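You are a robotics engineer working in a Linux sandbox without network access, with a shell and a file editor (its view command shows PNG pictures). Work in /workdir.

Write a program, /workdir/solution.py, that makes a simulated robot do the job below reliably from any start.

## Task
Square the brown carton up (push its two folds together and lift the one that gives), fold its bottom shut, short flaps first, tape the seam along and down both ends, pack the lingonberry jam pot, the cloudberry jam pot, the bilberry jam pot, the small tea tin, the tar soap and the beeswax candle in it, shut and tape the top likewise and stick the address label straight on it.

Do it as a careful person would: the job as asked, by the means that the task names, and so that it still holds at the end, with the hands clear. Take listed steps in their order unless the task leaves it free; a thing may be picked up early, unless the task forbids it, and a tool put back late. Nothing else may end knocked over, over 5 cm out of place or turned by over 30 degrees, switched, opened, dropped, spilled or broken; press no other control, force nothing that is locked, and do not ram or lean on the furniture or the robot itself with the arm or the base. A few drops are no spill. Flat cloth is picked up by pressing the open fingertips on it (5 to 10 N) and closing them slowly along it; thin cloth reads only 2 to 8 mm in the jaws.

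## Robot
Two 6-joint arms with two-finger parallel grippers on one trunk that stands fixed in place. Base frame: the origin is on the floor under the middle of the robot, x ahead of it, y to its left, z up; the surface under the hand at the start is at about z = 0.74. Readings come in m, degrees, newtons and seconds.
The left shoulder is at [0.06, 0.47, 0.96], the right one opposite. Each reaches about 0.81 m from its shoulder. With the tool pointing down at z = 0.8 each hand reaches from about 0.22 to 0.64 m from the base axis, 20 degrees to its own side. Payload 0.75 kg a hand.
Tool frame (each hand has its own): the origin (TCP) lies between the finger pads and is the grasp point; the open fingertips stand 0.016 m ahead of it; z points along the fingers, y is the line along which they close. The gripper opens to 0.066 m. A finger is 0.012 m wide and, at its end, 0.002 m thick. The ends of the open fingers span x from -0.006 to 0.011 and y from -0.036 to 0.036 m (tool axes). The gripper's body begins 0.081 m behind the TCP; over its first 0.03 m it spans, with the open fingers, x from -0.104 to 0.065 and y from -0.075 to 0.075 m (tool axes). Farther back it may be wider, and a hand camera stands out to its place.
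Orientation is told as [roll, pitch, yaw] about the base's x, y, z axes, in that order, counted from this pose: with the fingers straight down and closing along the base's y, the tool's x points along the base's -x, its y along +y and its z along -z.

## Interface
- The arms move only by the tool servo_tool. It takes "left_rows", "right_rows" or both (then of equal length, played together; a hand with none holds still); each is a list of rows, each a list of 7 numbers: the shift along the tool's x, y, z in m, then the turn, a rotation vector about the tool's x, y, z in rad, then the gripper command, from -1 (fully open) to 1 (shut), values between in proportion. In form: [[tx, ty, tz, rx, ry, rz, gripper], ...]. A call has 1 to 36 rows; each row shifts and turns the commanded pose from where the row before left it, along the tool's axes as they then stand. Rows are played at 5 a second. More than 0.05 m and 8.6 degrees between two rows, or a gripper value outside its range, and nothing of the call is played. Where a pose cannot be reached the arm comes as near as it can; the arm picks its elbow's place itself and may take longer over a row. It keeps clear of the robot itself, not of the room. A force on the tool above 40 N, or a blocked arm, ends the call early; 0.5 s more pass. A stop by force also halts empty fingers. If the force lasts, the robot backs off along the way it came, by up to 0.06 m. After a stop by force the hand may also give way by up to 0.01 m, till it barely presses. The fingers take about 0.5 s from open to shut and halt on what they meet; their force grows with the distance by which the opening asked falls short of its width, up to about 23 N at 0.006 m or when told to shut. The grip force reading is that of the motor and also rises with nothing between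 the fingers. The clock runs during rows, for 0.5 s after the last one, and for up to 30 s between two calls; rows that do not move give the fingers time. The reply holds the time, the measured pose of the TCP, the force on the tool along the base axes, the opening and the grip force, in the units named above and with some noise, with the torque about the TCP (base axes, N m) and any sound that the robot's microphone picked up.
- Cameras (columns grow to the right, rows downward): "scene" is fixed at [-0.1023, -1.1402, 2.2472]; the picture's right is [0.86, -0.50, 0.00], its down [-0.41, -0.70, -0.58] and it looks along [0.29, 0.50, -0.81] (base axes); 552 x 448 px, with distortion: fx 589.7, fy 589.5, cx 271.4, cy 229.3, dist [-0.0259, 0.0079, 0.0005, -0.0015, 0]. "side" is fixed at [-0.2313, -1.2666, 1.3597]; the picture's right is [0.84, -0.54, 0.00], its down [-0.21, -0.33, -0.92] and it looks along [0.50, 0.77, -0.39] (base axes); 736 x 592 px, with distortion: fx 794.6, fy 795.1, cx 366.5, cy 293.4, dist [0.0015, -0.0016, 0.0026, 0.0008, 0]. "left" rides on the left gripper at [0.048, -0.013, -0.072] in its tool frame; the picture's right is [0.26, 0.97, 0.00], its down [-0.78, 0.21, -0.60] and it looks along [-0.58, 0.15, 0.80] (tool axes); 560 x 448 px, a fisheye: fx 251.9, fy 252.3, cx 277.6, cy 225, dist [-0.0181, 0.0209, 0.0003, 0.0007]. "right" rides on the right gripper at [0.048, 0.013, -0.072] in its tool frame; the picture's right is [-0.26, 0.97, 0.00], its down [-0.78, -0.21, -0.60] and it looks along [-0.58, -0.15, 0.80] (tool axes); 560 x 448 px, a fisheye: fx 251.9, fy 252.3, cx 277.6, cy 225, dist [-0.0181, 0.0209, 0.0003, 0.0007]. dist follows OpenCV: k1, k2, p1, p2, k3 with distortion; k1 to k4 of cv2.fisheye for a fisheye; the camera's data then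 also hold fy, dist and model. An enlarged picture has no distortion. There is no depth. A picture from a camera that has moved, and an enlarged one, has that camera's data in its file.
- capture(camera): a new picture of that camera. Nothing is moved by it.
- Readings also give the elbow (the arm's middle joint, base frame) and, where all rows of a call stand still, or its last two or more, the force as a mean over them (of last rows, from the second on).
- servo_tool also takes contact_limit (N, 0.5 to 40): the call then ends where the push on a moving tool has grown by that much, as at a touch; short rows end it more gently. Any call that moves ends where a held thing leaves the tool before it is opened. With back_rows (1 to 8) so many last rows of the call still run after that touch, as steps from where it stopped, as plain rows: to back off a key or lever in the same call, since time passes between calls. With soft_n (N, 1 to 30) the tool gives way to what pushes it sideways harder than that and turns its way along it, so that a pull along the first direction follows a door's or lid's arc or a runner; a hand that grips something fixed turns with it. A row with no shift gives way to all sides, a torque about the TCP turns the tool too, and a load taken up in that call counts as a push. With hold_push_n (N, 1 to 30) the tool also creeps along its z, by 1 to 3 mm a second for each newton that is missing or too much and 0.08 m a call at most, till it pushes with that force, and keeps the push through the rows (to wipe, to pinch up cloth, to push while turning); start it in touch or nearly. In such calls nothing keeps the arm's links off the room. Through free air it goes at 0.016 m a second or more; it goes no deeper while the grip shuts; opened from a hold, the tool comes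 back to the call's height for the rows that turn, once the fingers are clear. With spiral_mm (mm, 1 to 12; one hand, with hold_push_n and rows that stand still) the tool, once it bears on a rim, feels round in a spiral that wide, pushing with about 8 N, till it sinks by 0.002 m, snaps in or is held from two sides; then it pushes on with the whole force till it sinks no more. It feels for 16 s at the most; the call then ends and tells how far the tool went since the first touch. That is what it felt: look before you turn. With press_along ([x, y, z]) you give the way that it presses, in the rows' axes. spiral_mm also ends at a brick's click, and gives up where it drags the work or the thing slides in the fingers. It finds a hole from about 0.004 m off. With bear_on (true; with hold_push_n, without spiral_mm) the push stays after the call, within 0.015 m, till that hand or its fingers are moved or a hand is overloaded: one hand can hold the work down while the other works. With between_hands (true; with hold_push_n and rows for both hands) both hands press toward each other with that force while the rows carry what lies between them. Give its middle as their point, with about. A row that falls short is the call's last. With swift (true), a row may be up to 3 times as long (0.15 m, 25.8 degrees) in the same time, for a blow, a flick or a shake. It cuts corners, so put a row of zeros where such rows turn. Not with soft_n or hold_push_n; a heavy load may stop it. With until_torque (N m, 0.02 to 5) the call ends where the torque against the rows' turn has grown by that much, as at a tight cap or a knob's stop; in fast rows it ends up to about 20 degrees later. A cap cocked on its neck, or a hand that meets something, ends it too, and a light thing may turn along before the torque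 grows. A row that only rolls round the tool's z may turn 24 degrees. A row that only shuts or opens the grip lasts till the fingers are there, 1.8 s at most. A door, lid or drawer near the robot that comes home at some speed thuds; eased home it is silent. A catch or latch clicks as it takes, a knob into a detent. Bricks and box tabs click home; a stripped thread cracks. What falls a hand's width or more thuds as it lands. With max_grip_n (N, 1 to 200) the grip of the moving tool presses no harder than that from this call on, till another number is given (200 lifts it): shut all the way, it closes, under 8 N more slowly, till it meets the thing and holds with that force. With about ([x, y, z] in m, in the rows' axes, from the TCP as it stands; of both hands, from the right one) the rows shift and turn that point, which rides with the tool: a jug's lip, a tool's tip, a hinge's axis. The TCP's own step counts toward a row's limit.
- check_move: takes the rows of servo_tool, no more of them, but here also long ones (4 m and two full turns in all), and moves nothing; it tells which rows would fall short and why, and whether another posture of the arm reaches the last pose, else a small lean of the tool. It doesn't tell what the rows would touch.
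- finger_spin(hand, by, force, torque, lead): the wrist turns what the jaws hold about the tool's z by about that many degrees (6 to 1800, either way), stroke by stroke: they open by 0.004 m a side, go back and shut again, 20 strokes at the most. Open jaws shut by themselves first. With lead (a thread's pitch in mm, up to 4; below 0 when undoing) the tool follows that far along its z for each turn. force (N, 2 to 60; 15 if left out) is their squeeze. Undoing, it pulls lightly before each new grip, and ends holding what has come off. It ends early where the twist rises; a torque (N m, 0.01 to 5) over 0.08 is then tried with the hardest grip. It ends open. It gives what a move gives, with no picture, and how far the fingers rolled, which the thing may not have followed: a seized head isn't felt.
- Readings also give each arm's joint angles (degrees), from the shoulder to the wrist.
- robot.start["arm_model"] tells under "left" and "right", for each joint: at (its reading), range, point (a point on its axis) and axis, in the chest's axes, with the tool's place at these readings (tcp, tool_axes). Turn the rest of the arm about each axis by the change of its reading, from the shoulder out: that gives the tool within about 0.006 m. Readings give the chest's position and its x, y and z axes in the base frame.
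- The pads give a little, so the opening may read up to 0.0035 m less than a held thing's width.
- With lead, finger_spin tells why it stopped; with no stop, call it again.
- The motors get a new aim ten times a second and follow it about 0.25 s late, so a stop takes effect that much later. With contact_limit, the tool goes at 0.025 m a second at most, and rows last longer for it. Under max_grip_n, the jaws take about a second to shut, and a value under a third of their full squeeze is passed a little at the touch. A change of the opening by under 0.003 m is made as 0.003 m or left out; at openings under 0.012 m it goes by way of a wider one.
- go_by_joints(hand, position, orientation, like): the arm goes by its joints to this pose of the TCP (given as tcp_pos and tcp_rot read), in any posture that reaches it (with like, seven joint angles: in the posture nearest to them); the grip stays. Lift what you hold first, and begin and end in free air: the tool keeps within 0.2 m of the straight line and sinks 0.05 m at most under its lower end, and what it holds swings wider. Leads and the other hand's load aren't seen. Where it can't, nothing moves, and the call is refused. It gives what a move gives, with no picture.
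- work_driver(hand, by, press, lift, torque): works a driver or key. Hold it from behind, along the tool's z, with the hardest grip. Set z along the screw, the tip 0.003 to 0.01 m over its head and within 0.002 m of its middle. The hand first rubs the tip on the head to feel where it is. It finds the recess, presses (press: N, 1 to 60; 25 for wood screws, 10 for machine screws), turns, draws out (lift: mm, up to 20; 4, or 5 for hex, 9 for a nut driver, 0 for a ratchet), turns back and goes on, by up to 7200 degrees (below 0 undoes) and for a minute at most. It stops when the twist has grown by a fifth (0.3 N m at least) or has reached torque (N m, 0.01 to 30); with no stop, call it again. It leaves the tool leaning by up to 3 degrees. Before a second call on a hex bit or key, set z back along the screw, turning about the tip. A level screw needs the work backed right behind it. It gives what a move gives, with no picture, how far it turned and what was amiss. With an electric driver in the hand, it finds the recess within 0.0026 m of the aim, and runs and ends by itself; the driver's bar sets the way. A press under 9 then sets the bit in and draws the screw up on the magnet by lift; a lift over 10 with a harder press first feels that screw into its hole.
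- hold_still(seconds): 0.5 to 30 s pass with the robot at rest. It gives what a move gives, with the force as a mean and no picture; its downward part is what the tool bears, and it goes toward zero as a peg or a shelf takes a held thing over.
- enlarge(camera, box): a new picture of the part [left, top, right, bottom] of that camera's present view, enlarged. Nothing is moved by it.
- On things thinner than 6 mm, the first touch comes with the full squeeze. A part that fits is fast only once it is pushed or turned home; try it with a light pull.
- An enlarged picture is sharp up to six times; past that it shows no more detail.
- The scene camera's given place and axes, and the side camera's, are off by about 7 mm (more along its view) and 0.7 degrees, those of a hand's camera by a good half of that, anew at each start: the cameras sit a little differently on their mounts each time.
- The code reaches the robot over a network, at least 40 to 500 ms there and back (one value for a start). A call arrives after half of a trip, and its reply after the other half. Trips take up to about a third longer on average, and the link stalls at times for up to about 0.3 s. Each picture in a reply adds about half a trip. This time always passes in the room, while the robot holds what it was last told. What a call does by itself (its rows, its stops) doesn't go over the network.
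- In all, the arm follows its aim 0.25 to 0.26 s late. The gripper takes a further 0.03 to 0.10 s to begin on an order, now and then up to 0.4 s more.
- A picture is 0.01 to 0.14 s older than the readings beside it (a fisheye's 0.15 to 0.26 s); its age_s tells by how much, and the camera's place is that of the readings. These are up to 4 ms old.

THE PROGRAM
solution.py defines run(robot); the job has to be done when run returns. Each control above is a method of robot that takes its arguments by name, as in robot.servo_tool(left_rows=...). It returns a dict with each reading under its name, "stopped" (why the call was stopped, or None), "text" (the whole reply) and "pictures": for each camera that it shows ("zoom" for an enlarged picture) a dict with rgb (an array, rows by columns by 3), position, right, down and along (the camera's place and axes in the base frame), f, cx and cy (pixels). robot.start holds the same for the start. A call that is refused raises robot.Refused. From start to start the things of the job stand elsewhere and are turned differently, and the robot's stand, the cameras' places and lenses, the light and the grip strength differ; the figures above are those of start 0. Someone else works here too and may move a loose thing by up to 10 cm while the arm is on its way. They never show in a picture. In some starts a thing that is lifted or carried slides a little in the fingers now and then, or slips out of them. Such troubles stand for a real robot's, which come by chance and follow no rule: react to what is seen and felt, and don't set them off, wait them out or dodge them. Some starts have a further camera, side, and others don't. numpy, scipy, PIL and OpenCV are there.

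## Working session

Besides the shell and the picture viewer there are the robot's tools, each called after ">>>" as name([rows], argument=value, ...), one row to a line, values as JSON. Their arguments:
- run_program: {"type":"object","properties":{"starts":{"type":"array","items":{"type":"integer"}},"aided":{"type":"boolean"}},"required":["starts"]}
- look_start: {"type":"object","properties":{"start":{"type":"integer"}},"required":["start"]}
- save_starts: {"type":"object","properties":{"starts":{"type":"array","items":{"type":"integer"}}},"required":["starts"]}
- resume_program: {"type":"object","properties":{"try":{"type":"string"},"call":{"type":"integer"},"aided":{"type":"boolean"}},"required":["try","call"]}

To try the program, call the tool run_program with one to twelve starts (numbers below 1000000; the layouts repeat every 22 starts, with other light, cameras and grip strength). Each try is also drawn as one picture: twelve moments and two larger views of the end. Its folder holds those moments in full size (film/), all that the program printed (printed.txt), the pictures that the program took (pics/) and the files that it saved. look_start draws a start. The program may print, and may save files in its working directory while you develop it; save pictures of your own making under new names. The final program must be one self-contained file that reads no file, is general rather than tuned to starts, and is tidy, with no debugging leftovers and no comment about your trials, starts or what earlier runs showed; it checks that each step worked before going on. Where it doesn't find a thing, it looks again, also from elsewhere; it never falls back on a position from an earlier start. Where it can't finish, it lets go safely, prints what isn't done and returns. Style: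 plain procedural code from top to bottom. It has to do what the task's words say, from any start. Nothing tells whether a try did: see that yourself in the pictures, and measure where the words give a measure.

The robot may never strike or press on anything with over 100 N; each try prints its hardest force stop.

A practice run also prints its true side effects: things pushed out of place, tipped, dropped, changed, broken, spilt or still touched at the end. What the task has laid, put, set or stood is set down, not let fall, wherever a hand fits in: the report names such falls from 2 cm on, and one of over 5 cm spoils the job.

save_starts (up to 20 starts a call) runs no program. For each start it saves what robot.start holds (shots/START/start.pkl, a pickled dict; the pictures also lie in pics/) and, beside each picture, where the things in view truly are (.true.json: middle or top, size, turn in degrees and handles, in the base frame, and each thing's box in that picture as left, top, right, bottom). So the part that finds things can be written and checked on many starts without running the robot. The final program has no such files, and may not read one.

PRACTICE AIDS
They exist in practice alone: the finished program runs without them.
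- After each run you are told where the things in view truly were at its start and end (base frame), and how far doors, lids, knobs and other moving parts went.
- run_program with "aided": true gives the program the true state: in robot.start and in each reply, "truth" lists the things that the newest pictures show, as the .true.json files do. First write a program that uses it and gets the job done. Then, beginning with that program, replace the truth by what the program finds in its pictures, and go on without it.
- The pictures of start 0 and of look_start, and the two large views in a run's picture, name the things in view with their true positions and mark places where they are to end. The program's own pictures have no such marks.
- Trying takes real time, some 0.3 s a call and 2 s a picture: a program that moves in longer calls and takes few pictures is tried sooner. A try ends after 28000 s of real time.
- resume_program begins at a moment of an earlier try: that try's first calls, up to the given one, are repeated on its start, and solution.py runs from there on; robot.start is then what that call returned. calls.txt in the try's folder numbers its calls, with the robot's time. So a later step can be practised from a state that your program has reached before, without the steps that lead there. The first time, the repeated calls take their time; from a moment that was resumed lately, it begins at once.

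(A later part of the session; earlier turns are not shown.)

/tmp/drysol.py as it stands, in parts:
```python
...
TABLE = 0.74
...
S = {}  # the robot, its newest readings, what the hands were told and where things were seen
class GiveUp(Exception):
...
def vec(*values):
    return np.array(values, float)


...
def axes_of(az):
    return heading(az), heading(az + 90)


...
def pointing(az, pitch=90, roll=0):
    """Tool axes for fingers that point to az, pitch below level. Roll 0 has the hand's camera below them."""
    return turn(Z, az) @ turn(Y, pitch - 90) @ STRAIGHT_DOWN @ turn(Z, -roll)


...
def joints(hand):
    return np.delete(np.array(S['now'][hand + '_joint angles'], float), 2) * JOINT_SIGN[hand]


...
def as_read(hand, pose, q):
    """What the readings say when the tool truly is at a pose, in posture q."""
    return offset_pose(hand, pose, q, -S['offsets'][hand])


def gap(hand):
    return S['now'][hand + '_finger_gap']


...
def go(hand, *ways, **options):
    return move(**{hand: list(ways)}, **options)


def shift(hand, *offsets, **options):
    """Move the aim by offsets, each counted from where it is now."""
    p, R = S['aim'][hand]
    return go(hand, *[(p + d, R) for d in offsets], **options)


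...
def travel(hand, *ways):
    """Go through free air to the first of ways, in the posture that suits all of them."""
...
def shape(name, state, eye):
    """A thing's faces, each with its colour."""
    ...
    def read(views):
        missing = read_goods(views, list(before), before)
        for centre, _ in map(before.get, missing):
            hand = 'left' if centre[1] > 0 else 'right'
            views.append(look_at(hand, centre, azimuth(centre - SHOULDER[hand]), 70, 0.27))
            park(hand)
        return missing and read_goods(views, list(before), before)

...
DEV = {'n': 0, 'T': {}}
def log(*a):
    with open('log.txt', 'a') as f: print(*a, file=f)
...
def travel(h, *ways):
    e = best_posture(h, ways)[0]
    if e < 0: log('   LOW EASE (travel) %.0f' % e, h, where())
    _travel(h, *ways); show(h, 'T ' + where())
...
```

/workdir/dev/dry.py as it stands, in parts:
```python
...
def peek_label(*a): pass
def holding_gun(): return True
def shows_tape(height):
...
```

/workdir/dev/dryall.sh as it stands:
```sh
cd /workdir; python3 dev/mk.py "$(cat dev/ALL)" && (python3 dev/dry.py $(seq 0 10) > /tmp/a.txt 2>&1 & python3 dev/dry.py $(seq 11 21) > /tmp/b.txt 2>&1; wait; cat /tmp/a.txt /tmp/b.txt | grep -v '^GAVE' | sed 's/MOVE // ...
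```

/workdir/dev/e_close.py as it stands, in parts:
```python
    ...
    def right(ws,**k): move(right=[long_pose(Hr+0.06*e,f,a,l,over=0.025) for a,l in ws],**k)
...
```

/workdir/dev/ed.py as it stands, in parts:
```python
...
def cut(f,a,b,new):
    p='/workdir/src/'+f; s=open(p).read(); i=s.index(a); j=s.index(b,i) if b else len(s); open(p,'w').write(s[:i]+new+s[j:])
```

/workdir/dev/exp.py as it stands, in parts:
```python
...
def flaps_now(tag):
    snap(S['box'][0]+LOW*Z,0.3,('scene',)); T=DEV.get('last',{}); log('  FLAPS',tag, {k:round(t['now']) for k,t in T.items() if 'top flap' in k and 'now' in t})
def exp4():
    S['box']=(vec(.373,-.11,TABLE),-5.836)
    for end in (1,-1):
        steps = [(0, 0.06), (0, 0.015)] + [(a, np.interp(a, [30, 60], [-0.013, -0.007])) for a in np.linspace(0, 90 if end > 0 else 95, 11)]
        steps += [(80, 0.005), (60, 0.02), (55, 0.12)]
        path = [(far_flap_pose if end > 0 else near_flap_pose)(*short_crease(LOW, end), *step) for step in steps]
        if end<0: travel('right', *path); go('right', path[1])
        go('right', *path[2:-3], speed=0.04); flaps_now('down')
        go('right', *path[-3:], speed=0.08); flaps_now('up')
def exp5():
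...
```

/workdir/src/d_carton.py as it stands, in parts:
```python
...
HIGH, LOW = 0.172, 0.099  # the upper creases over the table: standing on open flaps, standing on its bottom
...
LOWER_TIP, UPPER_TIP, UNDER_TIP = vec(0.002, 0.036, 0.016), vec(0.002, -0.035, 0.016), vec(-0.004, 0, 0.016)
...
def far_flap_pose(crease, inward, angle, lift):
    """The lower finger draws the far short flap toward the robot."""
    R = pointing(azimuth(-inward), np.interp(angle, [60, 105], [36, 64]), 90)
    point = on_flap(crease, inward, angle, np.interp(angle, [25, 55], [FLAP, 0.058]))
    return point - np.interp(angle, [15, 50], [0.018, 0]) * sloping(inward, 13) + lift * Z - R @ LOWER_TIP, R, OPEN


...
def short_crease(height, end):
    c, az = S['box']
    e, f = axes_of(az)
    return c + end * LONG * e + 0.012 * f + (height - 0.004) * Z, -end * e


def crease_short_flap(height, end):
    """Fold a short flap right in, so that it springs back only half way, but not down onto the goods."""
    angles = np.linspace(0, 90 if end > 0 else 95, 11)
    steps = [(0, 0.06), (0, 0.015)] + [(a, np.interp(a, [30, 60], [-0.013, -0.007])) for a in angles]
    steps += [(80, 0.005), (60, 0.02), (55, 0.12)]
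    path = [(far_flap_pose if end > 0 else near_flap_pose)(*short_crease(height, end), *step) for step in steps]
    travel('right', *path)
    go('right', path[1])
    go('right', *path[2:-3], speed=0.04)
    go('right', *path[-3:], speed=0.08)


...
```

>>> resume_program(try="102_start101", call=660, aided=true)

```text
start 101: the program ran to its end; ended at 1243 s after 9 calls; force stops 0; side effects: none; picture: runs/110_start101/film.png
truly, at the start (base frame, m): brown carton middle [0.45, -0.375, 0.742], turned -90.0 degrees; lingonberry jam pot middle [0.498, -0.055, 0.771], turned 158.0 degrees; brown carton inside top [0.408, -0.375, 0.818], turned -90.0 degrees; cloudberry jam pot middle [0.388, 0.056, 0.771], turned -103.0 degrees; bilberry jam pot middle [0.495, 0.042, 0.771], turned -72.0 degrees; small tea tin middle [0.546, -0.231, 0.774], turned -142.0 degrees; tar soap middle [0.39, -0.226, 0.753], turned 114.0 degrees; beeswax candle middle [0.315, 0.055, 0.769], turned 166.0 degrees; address label middle [0.605, -0.12, 0.815], turned -90.0 degrees; brown carton left bottom flap middle [0.368, -0.345, 0.748], turned to 0.0 degrees (shut 90.0, open 0.0); brown carton front bottom flap middle [0.364, -0.375, 0.742], turned to 0.0 degrees (shut 90.0, open 0.0); brown carton back bottom flap middle [0.364, -0.525, 0.751], turned to 0.0 degrees (shut 90.0, open 0.0); brown carton left wall middle [0.45, -0.345, 0.748], turned to 2.0 degrees (shut 90.0, open 0.0); brown carton right bottom flap middle [0.368, -0.555, 0.744], turned to -0.0 degrees (shut 90.0, open 0.0); label feeder middle [0.631, -0.12, 0.777], turned -90.0 degrees; brown carton back wall middle [0.45, -0.525, 0.751], turned to 178.0 degrees (shut 90.0, open 0.0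)
truly, at the end (base frame, m): brown carton middle [0.395, -0.027, 0.79], turned -5.0 degrees; lingonberry jam pot middle [0.452, -0.148, 0.779], turned 56.0 degrees; brown carton inside top [0.389, -0.103, 0.748], turned -5.0 degrees; cloudberry jam pot middle [0.314, -0.133, 0.779], turned -123.0 degrees; bilberry jam pot middle [0.464, -0.076, 0.779], turned -33.0 degrees; small tea tin middle [0.316, -0.062, 0.781], turned -96.0 degrees; tar soap middle [0.394, -0.069, 0.756], turned -95.0 degrees; beeswax candle middle [0.386, -0.139, 0.772], turned 100.0 degrees; address label middle [0.605, -0.12, 0.815], turned -90.0 degrees; brown carton right top flap middle [0.496, -0.112, 0.872], turned to 3.9 degrees (shut 90.0, open 0.0); brown carton back top flap middle [0.389, -0.18, 0.876], turned to 0.2 degrees (shut 90.0, open 0.0); brown carton front top flap middle [0.395, -0.026, 0.876], turned to -1.1 degrees (shut 90.0, open 0.0); brown carton left top flap middle [0.285, -0.095, 0.872], turned to 0.0 degrees (shut 90.0, open 0.0); brown carton right wall middle [0.498, -0.112, 0.79], turned to 87.4 degrees (shut 90.0, open 0.0); brown carton back wall middle [0.389, -0.18, 0.79], turned to 92.6 degrees (shut 90.0, open 0.0); brown carton right bottom flap middle [0.46, -0.111, 0.745], turned to 89.7 degrees (shut 90.0, open 0.0)
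truly, parts that move: brown carton left bottom flap turns from 90 (shut) to 0 (open) degrees: 0 at the start, 0 to 0 on the way, 0 at the end; brown carton front bottom flap turns from 90 (shut) to 0 (open) degrees: 0 at the start, 0 to 90.1 on the way, 90 at the end; brown carton back bottom flap turns from 90 (shut) to 0 (open) degrees: 0 at the start, 0 to 90 on the way, 90 at the end; brown carton left wall turns from 90 (shut) to 0 (open) degrees: 2 at the start, 2 to 87.4 on the way, 87.4 at the end; brown carton right bottom flap turns from 90 (shut) to 0 (open) degrees: -0 at the start, -0 to 89.7 on the way, 89.7 at the end; brown carton back wall turns from 90 (shut) to 0 (open) degrees: 178 at the start, 92.6 to 178 on the way, 92.6 at the end; brown carton right top flap turns from 90 (shut) to 0 (open) degrees: 0 at the start, 0 to 82 on the way, 3.9 at the end; brown carton right wall turns from 90 (shut) to 0 (open) degrees: 87.4 at the start, 87.4 to 87.4 on the way, 87.4 at the end
Traceback (most recent call last):
  File "solution.py", line 2529, in run
    try: eval(name if '(' in name else name + '()')
         ~~~~^^^^^^^^^^^^^^^^^^^^^^^^^^^^^^^^^^^^^^
  File "<string>", line 1, in <module>
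  File "solution.py", line 2690, in exp8
    T=DEV['T']; t=T['right wall']; a=wrap(t['yaw']+90,180) if abs(wrap(t['yaw'],180))>45 else wrap(t['yaw'],180)
                                                                       ~^^^^^^^
KeyError: 'yaw'
```

```bash
cd /workdir && grep "FLAPS\|  box \[\|stopped\|GAVE\|Error" runs/110_start101/log.txt | sed -e 's/  */ /g' -e "s/{.*'right top flap': \([0-9-]*\).*/\1/" | tr -d '\n' | sed "s/FLAPS ('down/\n&/g" | cut -c1-200
```

```text
 
FLAPS ('down', -0.02) 82 FLAPS up 42 box [0.491, -0.115, 0.79] FLAPS reset 4KeyError: 'yaw'
```

```bash
cd /workdir && sed -i "/T=DEV\['T'\]; t=T\['right wall'\]; a=wrap/d" dev/exp.py && python3 dev/mk.py 'exp8(-.024,-.016,-.02,-.013,-.024,-.016,-.02,-.013,-.018,-.022)' 102_start101 660
```

```text
/workdir/runs/102_start101 629 660
```

>>> resume_program(try="102_start101", call=660, aided=true)

```text
start 101: the program ran to its end; ended at 1489 s after 155 calls; force stops 0; side effects: none; picture: runs/111_start101/film.png
truly, at the start (base frame, m): brown carton middle [0.45, -0.375, 0.742], turned -90.0 degrees; lingonberry jam pot middle [0.498, -0.055, 0.771], turned 158.0 degrees; brown carton inside top [0.408, -0.375, 0.818], turned -90.0 degrees; cloudberry jam pot middle [0.388, 0.056, 0.771], turned -103.0 degrees; bilberry jam pot middle [0.495, 0.042, 0.771], turned -72.0 degrees; small tea tin middle [0.546, -0.231, 0.774], turned -142.0 degrees; tar soap middle [0.39, -0.226, 0.753], turned 114.0 degrees; beeswax candle middle [0.315, 0.055, 0.769], turned 166.0 degrees; address label middle [0.605, -0.12, 0.815], turned -90.0 degrees; brown carton left bottom flap middle [0.368, -0.345, 0.748], turned to 0.0 degrees (shut 90.0, open 0.0); brown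 carton front bottom flap middle [0.364, -0.375, 0.742], turned to 0.0 degrees (shut 90.0, open 0.0); brown carton back bottom flap middle [0.364, -0.525, 0.751], turned to 0.0 degrees (shut 90.0, open 0.0); brown carton left wall middle [0.45, -0.345, 0.748], turned to 2.0 degrees (shut 90.0, open 0.0); brown carton right bottom flap middle [0.368, -0.555, 0.744], turned to -0.0 degrees (shut 90.0, open 0.0); label feeder middle [0.631, -0.12, 0.777], turned -90.0 degrees; brown carton back wall middle [0.45, -0.525, 0.751], turned to 178.0 degrees (shut 90.0, open 0.0)
truly, at the end (base frame, m): brown carton middle [0.483, 0.027, 0.79], turned -15.0 degrees; lingonberry jam pot middle [0.512, -0.104, 0.779], turned 46.0 degrees; cloudberry jam pot middle [0.385, -0.067, 0.779], turned -138.0 degrees; bilberry jam pot middle [0.537, -0.036, 0.779], turned -39.0 degrees; small tea tin middle [0.4, 0.002, 0.781], turned -105.0 degrees; address label middle [0.614, -0.12, 0.828], turned -91.0 degrees; brown carton right top flap middle [0.551, -0.071, 0.867], turned to 30.6 degrees (shut 90.0, open 0.0); brown carton front top flap middle [0.483, 0.028, 0.876], turned to -1.1 degrees (shut 90.0, open 0.0); brown carton back top flap middle [0.45, -0.123, 0.876], turned to 0.2 degrees (shut 90.0, open 0.0); brown carton right wall middle [0.57, -0.076, 0.79], turned to 87.4 degrees (shut 90.0, open 0.0); label feeder middle [0.632, -0.119, 0.777], turned -91.0 degrees; brown carton back wall middle [0.45, -0.123, 0.79], turned to 92.6 degrees (shut 90.0, open 0.0); brown carton right bottom flap middle [0.533, -0.067, 0.745], turned to 89.7 degrees (shut 90.0, open 0.0); brown carton left top flap middle [0.363, -0.021, 0.872], turned to 0.0 degrees (shut 90.0, open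 0.0); brown carton back bottom flap middle [0.46, -0.086, 0.742], turned to 90.0 degrees (shut 90.0, open 0.0); brown carton front bottom flap middle [0.473, -0.01, 0.742], turned to 90.0 degrees (shut 90.0, open 0.0)
truly, parts that move: brown carton left bottom flap turns from 90 (shut) to 0 (open) degrees: 0 at the start, 0 to 89.7 on the way, 89.7 at the end; brown carton front bottom flap turns from 90 (shut) to 0 (open) degrees: 0 at the start, 0 to 90.1 on the way, 90 at the end; brown carton back bottom flap turns from 90 (shut) to 0 (open) degrees: 0 at the start, 0 to 90 on the way, 90 at the end; brown carton left wall turns from 90 (shut) to 0 (open) degrees: 2 at the start, 2 to 87.4 on the way, 87.4 at the end; brown carton right bottom flap turns from 90 (shut) to 0 (open) degrees: -0 at the start, -0 to 89.7 on the way, 89.7 at the end; brown carton back wall turns from 90 (shut) to 0 (open) degrees: 178 at the start, 92.6 to 178 on the way, 92.6 at the end; brown carton right top flap turns from 90 (shut) to 0 (open) degrees: 0 at the start, -29.5 to 86.8 on the way, 30.6 at the end; brown carton right wall turns from 90 (shut) to 0 (open) degrees: 87.4 at the start, 87.4 to 87.4 on the way, 87.4 at the end
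```

```bash
cd /workdir && d=$(ls -d runs/1*_start101 | tail -1); echo $d; grep "FLAPS\|  box \[.*0.79\|  box \[.*0.8\|stopped\|GAVE\|Error" $d/log.txt | sed -e 's/  */ /g' -e "s/{.*'right top flap': \([0-9-]*\).*/\1/" | tr -d '\n' | sed "s/FLAPS ('down/\n&/g" | cut -c1-200
```

```text
runs/111_start101
 
FLAPS ('down', -0.024) 82 FLAPS up 42 box [0.493, -0.114, 0.79] FLAPS reset 4 
FLAPS ('down', -0.016) 80 FLAPS up 40 box [0.507, -0.106, 0.79] FLAPS reset -1 
FLAPS ('down', -0.02) 82 FLAPS up 41 box [0.525, -0.1, 0.79] FLAPS reset 1 box [ 0.425 -0.088 -3.663 93.565 2.579 -5.109 -1.729 5.339] 0.96 
FLAPS ('down', -0.013) 82 FLAPS up 41 box [0.544, -0.09, 0.79] FLAPS reset 15 
FLAPS ('down', -0.024) 81 FLAPS up 40 box [0.554, -0.085, 0.79] FLAPS reset 25 
FLAPS ('down', -0.016) 87 FLAPS up 44 box [0.563, -0.081, 0.79] FLAPS reset 39 box [ 0.462 -0.068 -6.257 93.732 3.369 23.688 -1.337 5.012] 0.94 
FLAPS ('down', -0.02) 84 FLAPS up 43 box [0.57, -0.08, 0.79] FLAPS reset 40 
FLAPS ('down', -0.013) 87 FLAPS up 44 box [0.57, -0.08, 0.79] FLAPS reset 41 
FLAPS ('down', -0.018) 87 FLAPS up 44 box [0.57, -0.08, 0.79] FLAPS reset 42 
FLAPS ('down', -0.022) 86 FLAPS up 44 box [0.569, -0.079, 0.79] FLAPS reset 43
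```

```bash
cd /workdir && python3 - <<'EOF'
import cv2,numpy as np,glob
fs=sorted(glob.glob('runs/107_start101/p*right.png'))+sorted(glob.glob('runs/109_start101/p*right.png'))[:1]
ims=[]
for f in fs[1:4]:
    im=cv2.imread(f)[340:448+100,150:330]; im=cv2.imread(f); h,w=im.shape[:2]
    c=im[int(h*.6):,int(w*.25):int(w*.65)]; c=(255*(c/255.)**0.6).astype(np.uint8); ims.append(cv2.resize(c,(480,480),interpolation=cv2.INTER_CUBIC))
im=cv2.imread(fs[4]); ims.append(cv2.resize((255*(im/255.)**0.6).astype(np.uint8),(480,480)))
cv2.imwrite('/tmp/m.png',np.vstack([np.hstack(ims[:2]),np.hstack(ims[2:])]))
EOF
```

```text
(no output)
```

View /tmp/m.png

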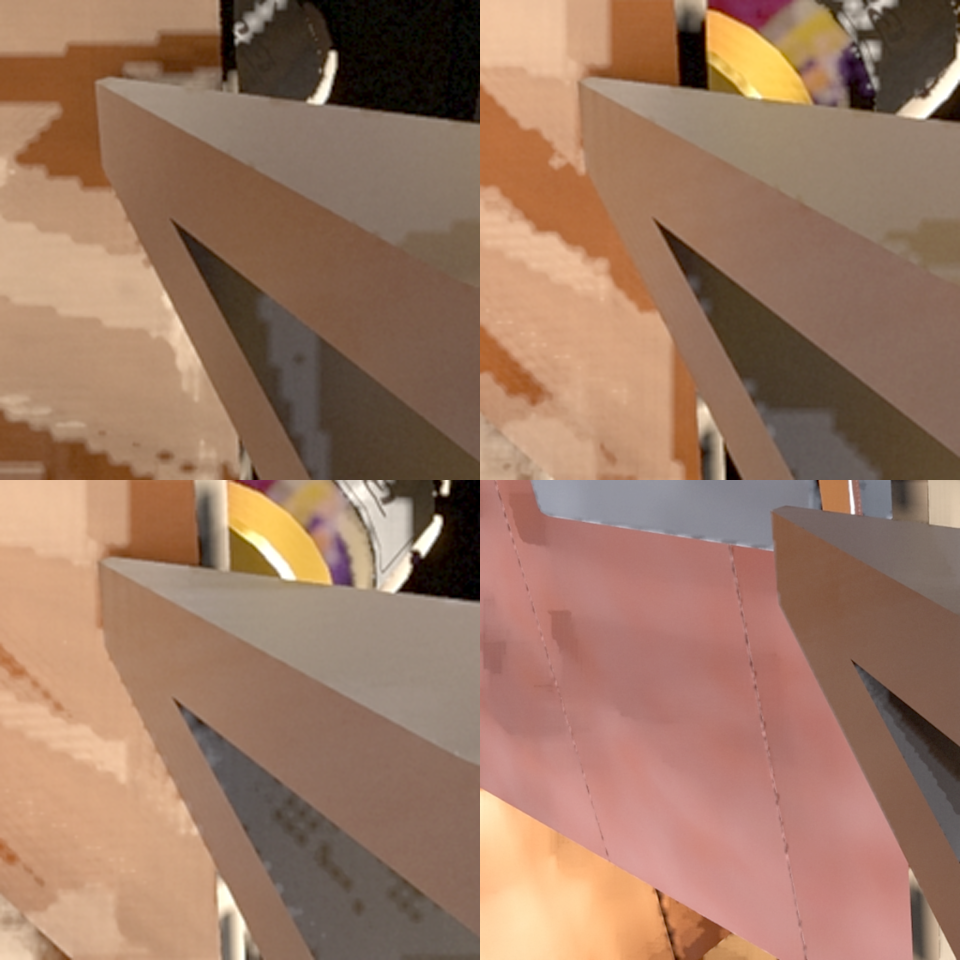

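```bash
cd /workdir && cat >> dev/exp.py <<'EOF'
def exp9(kind):
    S['box']=(vec(.373,-.11,TABLE),-5.836); e,f=axes_of(-5.836)
    P=lambda *s: far_flap_pose(*short_crease(LOW, 1), *s)
    S['aim']['right']=P(100,-0.007)[:2]; S['told']['right']=as_read('right',S['aim']['right'],joints('right'))
    def tell(tag): flaps_now(tag); log('  box',DEV['T']['right wall']['centre'])
    tell('start')
    if kind=='draw':
        for d in (0.015,0.03):
            go('right',(P(100,-0.007)[0]-d*e,P(100,0)[1]),speed=0.04); tell(d)
    if kind=='pitch':
        tip=P(100,-0.007)[0]+P(100,0)[1]@LOWER_TIP
        for a,pitch in ((90,55),(80,45),(70,36),(60,30)):
            tip=P(a,-0.002)[0]+P(a,0)[1]@LOWER_TIP; R=pointing(-5.836,pitch,90)
            go('right',(tip-R@LOWER_TIP,R),speed=0.04); tell(a)
    shift('right',0.04*Z,speed=0.06); tell('up')
EOF
python3 dev/mk.py 'exp9("draw")' 102_start101 661
```

```text
/workdir/runs/102_start101 629 661
```

>>> resume_program(try="102_start101", call=661, aided=true)

```text
start 101: the program ran to its end; ended at 1236 s after 7 calls; force stops 0; side effects: none; picture: runs/112_start101/film.png
truly, at the start (base frame, m): brown carton middle [0.45, -0.375, 0.742], turned -90.0 degrees; lingonberry jam pot middle [0.498, -0.055, 0.771], turned 158.0 degrees; brown carton inside top [0.408, -0.375, 0.818], turned -90.0 degrees; cloudberry jam pot middle [0.388, 0.056, 0.771], turned -103.0 degrees; bilberry jam pot middle [0.495, 0.042, 0.771], turned -72.0 degrees; small tea tin middle [0.546, -0.231, 0.774], turned -142.0 degrees; tar soap middle [0.39, -0.226, 0.753], turned 114.0 degrees; beeswax candle middle [0.315, 0.055, 0.769], turned 166.0 degrees; address label middle [0.605, -0.12, 0.815], turned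 -90.0 degrees; brown carton left bottom flap middle [0.368, -0.345, 0.748], turned to 0.0 degrees (shut 90.0, open 0.0); brown carton front bottom flap middle [0.364, -0.375, 0.742], turned to 0.0 degrees (shut 90.0, open 0.0); brown carton back bottom flap middle [0.364, -0.525, 0.751], turned to 0.0 degrees (shut 90.0, open 0.0); brown carton left wall middle [0.45, -0.345, 0.748], turned to 2.0 degrees (shut 90.0, open 0.0); brown carton right bottom flap middle [0.368, -0.555, 0.744], turned to -0.0 degrees (shut 90.0, open 0.0); label feeder middle [0.631, -0.12, 0.777], turned -90.0 degrees; brown carton back wall middle [0.45, -0.525, 0.751], turned to 178.0 degrees (shut 90.0, open 0.0)
truly, at the end (base frame, m): brown carton middle [0.383, -0.031, 0.79], turned -5.0 degrees; lingonberry jam pot middle [0.439, -0.153, 0.779], turned 55.0 degrees; brown carton inside top [0.376, -0.108, 0.748], turned -5.0 degrees; cloudberry jam pot middle [0.301, -0.136, 0.779], turned -124.0 degrees; bilberry jam pot middle [0.452, -0.082, 0.779], turned -34.0 degrees; small tea tin middle [0.304, -0.066, 0.781], turned -97.0 degrees; tar soap middle [0.382, -0.073, 0.756], turned -96.0 degrees; beeswax candle middle [0.373, -0.144, 0.772], turned 100.0 degrees; address label middle [0.605, -0.12, 0.815], turned -90.0 degrees; brown carton right top flap middle [0.453, -0.116, 0.854], turned to 58.5 degrees (shut 90.0, open 0.0); brown carton front top flap middle [0.384, -0.031, 0.876], turned to -1.1 degrees (shut 90.0, open 0.0); brown carton back top flap middle [0.375, -0.185, 0.876], turned to 0.2 degrees (shut 90.0, open 0.0); brown carton right wall middle [0.486, -0.118, 0.79], turned to 87.4 degrees (shut 90.0, open 0.0); brown carton back wall middle [0.375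, -0.185, 0.79], turned to 92.6 degrees (shut 90.0, open 0.0); brown carton right bottom flap middle [0.448, -0.116, 0.745], turned to 89.7 degrees (shut 90.0, open 0.0); brown carton front bottom flap middle [0.38, -0.069, 0.742], turned to 90.0 degrees (shut 90.0, open 0.0)
truly, parts that move: brown carton left bottom flap turns from 90 (shut) to 0 (open) degrees: 0 at the start, 0 to 0 on the way, 0 at the end; brown carton front bottom flap turns from 90 (shut) to 0 (open) degrees: 0 at the start, 0 to 90.1 on the way, 90 at the end; brown carton back bottom flap turns from 90 (shut) to 0 (open) degrees: 0 at the start, 0 to 90 on the way, 90 at the end; brown carton left wall turns from 90 (shut) to 0 (open) degrees: 2 at the start, 2 to 2 on the way, 2 at the end; brown carton right bottom flap turns from 90 (shut) to 0 (open) degrees: -0 at the start, -0 to 89.7 on the way, 89.7 at the end; brown carton back wall turns from 90 (shut) to 0 (open) degrees: 178 at the start, 92.6 to 178 on the way, 92.6 at the end; brown carton right top flap turns from 90 (shut) to 0 (open) degrees: 0 at the start, 0 to 108.5 on the way, 58.5 at the end; brown carton right wall turns from 90 (shut) to 0 (open) degrees: 87.4 at the start, 87.4 to 87.4 on the way, 87.4 at the end
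```

```bash
cd /workdir && cat > dev/fl.sh <<'EOF'
d=$(ls -d /workdir/runs/1*_start101 | tail -1); echo $d
grep -v "^ *@" $d/log.txt | sed -e 's/ b \[[^]]*\]//' -e 's/  */ /g' -e 's/ j \[.*//' -e "s/{.*'right top flap': \([0-9-]*\).*/\1/" -e 's/^.*exp[0-9]*:[0-9]* r p \[[^]]*\]//' -e 's/\] \[[^]]*\] F/] F/' -e 's/gap.*//' | tr -d '\n' | sed 's/box \[[^]]*\]/&\n/g' | cut -c1-200
EOF
bash dev/fl.sh
```

```text
/workdir/runs/112_start101
==== exp9("draw") 661 t1231 05:43:49 FLAPS start 107 box [0.487, -0.118, 0.79]
 e [ 5 -6 -8] F [8 8 4]  FLAPS 0.015 108 box [0.487, -0.118, 0.79]
 e [ 6 -9 -13] F [ 9 7 -1]  FLAPS 0.03 82 box [0.486, -0.118, 0.79]
 e [ -3 -6 -22] F [ 2 1 -7]  FLAPS up 58 box [0.486, -0.118, 0.79]
==== end 668 t1236 05:43:59
```

```bash
cd /workdir && cat > /tmp/e.py <<'EOF'
exec(open('/workdir/dev/ed.py').read())
cut('d_carton.py', "def crease_short_flap", "    travel('right', *path)\n    go('right', path[1])\n    go('right', *path[2:-3]", '''def crease_short_flap(height, end):
    """Fold a short flap right in, so that it springs back only half way."""
    steps = [(0, 0.06), (0, 0.015)] + [(a, np.interp(a, [30, 60], [-0.013, -0.007])) for a in np.linspace(0, 98, 11)]
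    steps += [(80, 0.005), (60, 0.02), (55, 0.12)]
    path = [(far_flap_pose if end > 0 else near_flap_pose)(*short_crease(height, end), *step) for step in steps]
    if end > 0:  # the fingertip can catch in the card, so it leaves over the flap's edge
        p, R, _ = path[-4]
        path[-3:-1] = [(p - back * R[:, 2] + 0.3 * back * short_crease(height, end)[1], R) for back in (0.035, 0.07)]
''')
EOF
python3 /tmp/e.py; cat >> dev/exp.py <<'EOF'
def exp10():
    S['box']=(vec(.373,-.11,TABLE),-5.836); e,f=axes_of(-5.836)
    P=lambda *s: far_flap_pose(*short_crease(LOW, 1), *s)
    S['aim']['right']=P(100,-0.007)[:2]; S['told']['right']=as_read('right',S['aim']['right'],joints('right'))
    def tell(tag): flaps_now(tag); log('  box',DEV['T']['right wall']['centre'])
    p,R,_=P(100,-0.007)
    go('right',*[(p-b*R[:,2]-0.3*b*e,R) for b in (0.035,0.07)],P(55,0.12),speed=0.08); tell('up')
EOF
python3 dev/mk.py 'exp10()' 102_start101 661
```

```text
/workdir/runs/102_start101 629 661
```

>>> resume_program(try="102_start101", call=661, aided=true)

```text
start 101: the program ran to its end; ended at 1235 s after 2 calls; force stops 0; side effects: none; picture: runs/113_start101/film.png
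truly, at the start (base frame, m): brown carton middle [0.45, -0.375, 0.742], turned -90.0 degrees; lingonberry jam pot middle [0.498, -0.055, 0.771], turned 158.0 degrees; brown carton inside top [0.408, -0.375, 0.818], turned -90.0 degrees; cloudberry jam pot middle [0.388, 0.056, 0.771], turned -103.0 degrees; bilberry jam pot middle [0.495, 0.042, 0.771], turned -72.0 degrees; small tea tin middle [0.546, -0.231, 0.774], turned -142.0 degrees; tar soap middle [0.39, -0.226, 0.753], turned 114.0 degrees; beeswax candle middle [0.315, 0.055, 0.769], turned 166.0 degrees; address label middle [0.605, -0.12, 0.815], turned -90.0 degrees; brown carton left bottom flap middle [0.368, -0.345, 0.748], turned to 0.0 degrees (shut 90.0, open 0.0); brown carton front bottom flap middle [0.364, -0.375, 0.742], turned to 0.0 degrees (shut 90.0, open 0.0); brown carton back bottom flap middle [0.364, -0.525, 0.751], turned to 0.0 degrees (shut 90.0, open 0.0); brown carton left wall middle [0.45, -0.345, 0.748], turned to 2.0 degrees (shut 90.0, open 0.0); brown carton right bottom flap middle [0.368, -0.555, 0.744], turned to -0.0 degrees (shut 90.0, open 0.0); label feeder middle [0.631, -0.12, 0.777], turned -90.0 degrees; brown carton back wall middle [0.45, -0.525, 0.751], turned to 178.0 degrees (shut 90.0, open 0.0)
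truly, at the end (base frame, m): brown carton middle [0.384, -0.031, 0.79], turned -5.0 degrees; lingonberry jam pot middle [0.44, -0.153, 0.779], turned 56.0 degrees; brown carton inside top [0.377, -0.107, 0.748], turned -5.0 degrees; bilberry jam pot middle [0.453, -0.082, 0.779], turned -34.0 degrees; small tea tin middle [0.305, -0.066, 0.781], turned -97.0 degrees; tar soap middle [0.383, -0.073, 0.757], turned -96.0 degrees; beeswax candle middle [0.374, -0.143, 0.773], turned 100.0 degrees; address label middle [0.605, -0.12, 0.815], turned -90.0 degrees; brown carton right top flap middle [0.456, -0.116, 0.856], turned to 55.2 degrees (shut 90.0, open 0.0); brown carton front top flap middle [0.384, -0.03, 0.876], turned to -1.1 degrees (shut 90.0, open 0.0); brown carton back top flap middle [0.377, -0.184, 0.876], turned to 0.2 degrees (shut 90.0, open 0.0); brown carton left top flap middle [0.274, -0.098, 0.872], turned to 0.0 degrees (shut 90.0, open 0.0); brown carton right wall middle [0.487, -0.118, 0.79], turned to 87.4 degrees (shut 90.0, open 0.0); brown carton back wall middle [0.377, -0.185, 0.79], turned to 92.6 degrees (shut 90.0, open 0.0); brown carton right bottom flap middle [0.449, -0.116, 0.745], turned to 89.7 degrees (shut 90.0, open 0.0); brown carton left wall middle [0.274, -0.098, 0.79], turned to 87.4 degrees (shut 90.0, open 0.0)
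truly, parts that move: brown carton left bottom flap turns from 90 (shut) to 0 (open) degrees: 0 at the start, 0 to 0 on the way, 0 at the end; brown carton front bottom flap turns from 90 (shut) to 0 (open) degrees: 0 at the start, 0 to 90.1 on the way, 90 at the end; brown carton back bottom flap turns from 90 (shut) to 0 (open) degrees: 0 at the start, 0 to 90 on the way, 90 at the end; brown carton left wall turns from 90 (shut) to 0 (open) degrees: 2 at the start, 2 to 87.4 on the way, 87.4 at the end; brown carton right bottom flap turns from 90 (shut) to 0 (open) degrees: -0 at the start, -0 to 89.7 on the way, 89.7 at the end; brown carton back wall turns from 90 (shut) to 0 (open) degrees: 178 at the start, 92.6 to 178 on the way, 92.6 at the end; brown carton right top flap turns from 90 (shut) to 0 (open) degrees: 0 at the start, 0 to 107.2 on the way, 55.2 at the end; brown carton right wall turns from 90 (shut) to 0 (open) degrees: 87.4 at the start, 87.4 to 87.4 on the way, 87.4 at the end
```

```bash
cd /workdir && bash dev/fl.sh; bash dev/dryall.sh 2>&1 | cut -c1-200 | tail -30
```

```text
/workdir/runs/113_start101
==== exp10() 661 t1231 05:45:26 e [ -1 -2 -25] F [ 2 1 -5]  FLAPS up 55 box [0.487, -0.118, 0.79]
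==== end 663 t1234 05:45:30
Traceback (most recent call last):
 File "<string>", line 2531, in run
 File "<string>", line 1, in <module>
 File "<string>", line 2137, in tape_seam
 File "<string>", line 1954, in take_gun
 File "<string>", line 1927, in gun_has_slid
KeyError: 'tint'

20 cpu 5 M5 P2 | Traceback (most recent call last):
 File "<string>", line 2531, in run
 File "<string>", line 1, in <module>
 File "<string>", line 2137, in tape_seam
 File "<string>", line 1954, in take_gun
 File "<string>", line 1927, in gun_has_slid
KeyError: 'tint' |  275 t544 05:46:47 | NEAR small r place_carton 0 | NEAR fix r lift_tube
Traceback (most recent call last):
 File "<string>", line 2531, in run
 File "<string>", line 1, in <module>
 File "<string>", line 2137, in tape_seam
 File "<string>", line 1954, in take_gun
 File "<string>", line 1927, in gun_has_slid
KeyError: 'tint'

21 cpu 4 M6 P1 | Traceback (most recent call last):
 File "<string>", line 2531, in run
 File "<string>", line 1, in <module>
 File "<string>", line 2137, in tape_seam
 File "<string>", line 1954, in take_gun
 File "<string>", line 1927, in gun_has_slid
KeyError: 'tint' |  261 t552
```

```bash
cd /workdir && sed -i 's/^def holding_gun(): return True/def holding_gun(): return True\ndef gun_has_slid(): return False/' dev/dry.py && bash dev/dryall.sh 2>&1 | cut -c1-170 | tail -24
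```

```text
0 cpu 9 M8 P2 | label plan None | label plan ('right', (38, 0, 90)) |  661 t1386
1 cpu 7 M8 P1 | label plan None | label plan ('right', (38, 0, -90)) |  630 t1343
2 cpu 12 M8 P3 | label plan None | label plan ('right', (38, 0, 90)) |  693 t1429 05:47:29 | NEAR fix r place_carton 11 | NEAR fix r lift_tube
3 cpu 6 M7 P1 | label plan None | label plan ('right', (38, 0, -90)) |  619 t1317
4 cpu 7 M8 P2 | label plan ('right', (38, -20, 90)) |  652 t1352 05:47:42 | NEAR fix r lift_tube
5 cpu 8 M7 P2 | label plan None | label plan ('right', (38, 0, 90)) |  648 t1364 05:47:50 | NEAR fix r lift_tube
6 cpu 6 M7 P2 | label plan ('left', (30, 0, 90)) |  648 t1348
7 cpu 8 M6 P2 | label plan None | label plan ('right', (38, 0, -90)) |  628 t1327
8 cpu 8 M9 P2 | label plan None | label plan ('right', (38, 0, -90)) |  669 t1391
9 cpu 6 M7 P1 | label plan ('left', (38, 20, 90)) |  615 t1293
10 cpu 7 M7 P2 | label plan None | label plan ('right', (38, 20, 90)) |  647 t1361 05:48:25 | NEAR fix r place_carton
11 cpu 7 M8 P1 | label plan ('left', (38, 0, 90)) |  627 t1294
12 cpu 6 M8 P2 | label plan ('left', (30, 0, 90)) |  658 t1361
13 cpu 7 M9 P2 | label plan None | label plan ('right', (38, 20, 90)) |  671 t1412
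14 cpu 8 M7 P1 | label plan ('left', (38, 0, 90)) |  618 t1301
15 cpu 7 M7 P2 | label plan None | label plan ('right', (38, 0, 90)) |  652 t1360
16 cpu 6 M8 P2 | label plan ('left', (30, 35, 90)) |  654 t1363 05:47:43 | E r pick_up -2 | E r carry -2
17 cpu 7 M7 P2 | label plan ('left', (38, 35, 90)) |  644 t1343
18 cpu 7 M8 P1 | label plan ('left', (30, 0, 90)) |  631 t1329
19 cpu 9 M7 P2 | label plan ('left', (30, 35, 90)) |  645 t1354 05:48:06 | NEAR fix r place_carton
20 cpu 7 M8 P2 | label plan None | label plan ('right', (38, 0, 90)) |  665 t1371 05:48:13 | NEAR small r place_carton 0 | NEAR fix r lift_tube
21 cpu 6 M8 P1 | label plan None | label plan ('right', (38, 0, 90)) |  637 t1359
```

```bash
cd /workdir && rm -rf src_113 && cp -r src src_113 && PEEK= python3 dev/mk.py "$(cat dev/ALL)" && python3 -m py_compile solution.py && cat dev/er.sh dev/lg.sh | cut -c1-260
```

```text
#!/bin/bash
# er.sh rundir [from] [to]: finder errors and events
sed -n "/${2:-====}/,/${3:-==== end}/p" /workdir/runs/$1/log.txt | grep -E '====|ERR|^   (box|tube|supports|toppled|stuck|label left)|!!|LOW E|GAVE|Error|^wall|^cut|label plan|LABEL' | grep -v -E "heard: (rip|snap)'" | sed -E "s/^   (box|tube) \[.*\] ([0-9.]+)
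#!/bin/bash
# compact log of a run dir (default newest): lg.sh [dir] [from-pattern]
d=${1:-$(ls -d /workdir/runs/* | tail -1)}; [ -d "$d" ] || d=/workdir/runs/$1
sed -n "/${2:-====}/,\$p" $d/log.txt | sed -E 's/ +/ /g; s/\[ /[/g; s/ \]/]/g; s/([ [-])0\./\1./g; s/ j \[.*//; s/ b \[[^]]*\]//; s/; the commanded pose is now the measured one//' | cut -c1-220
```

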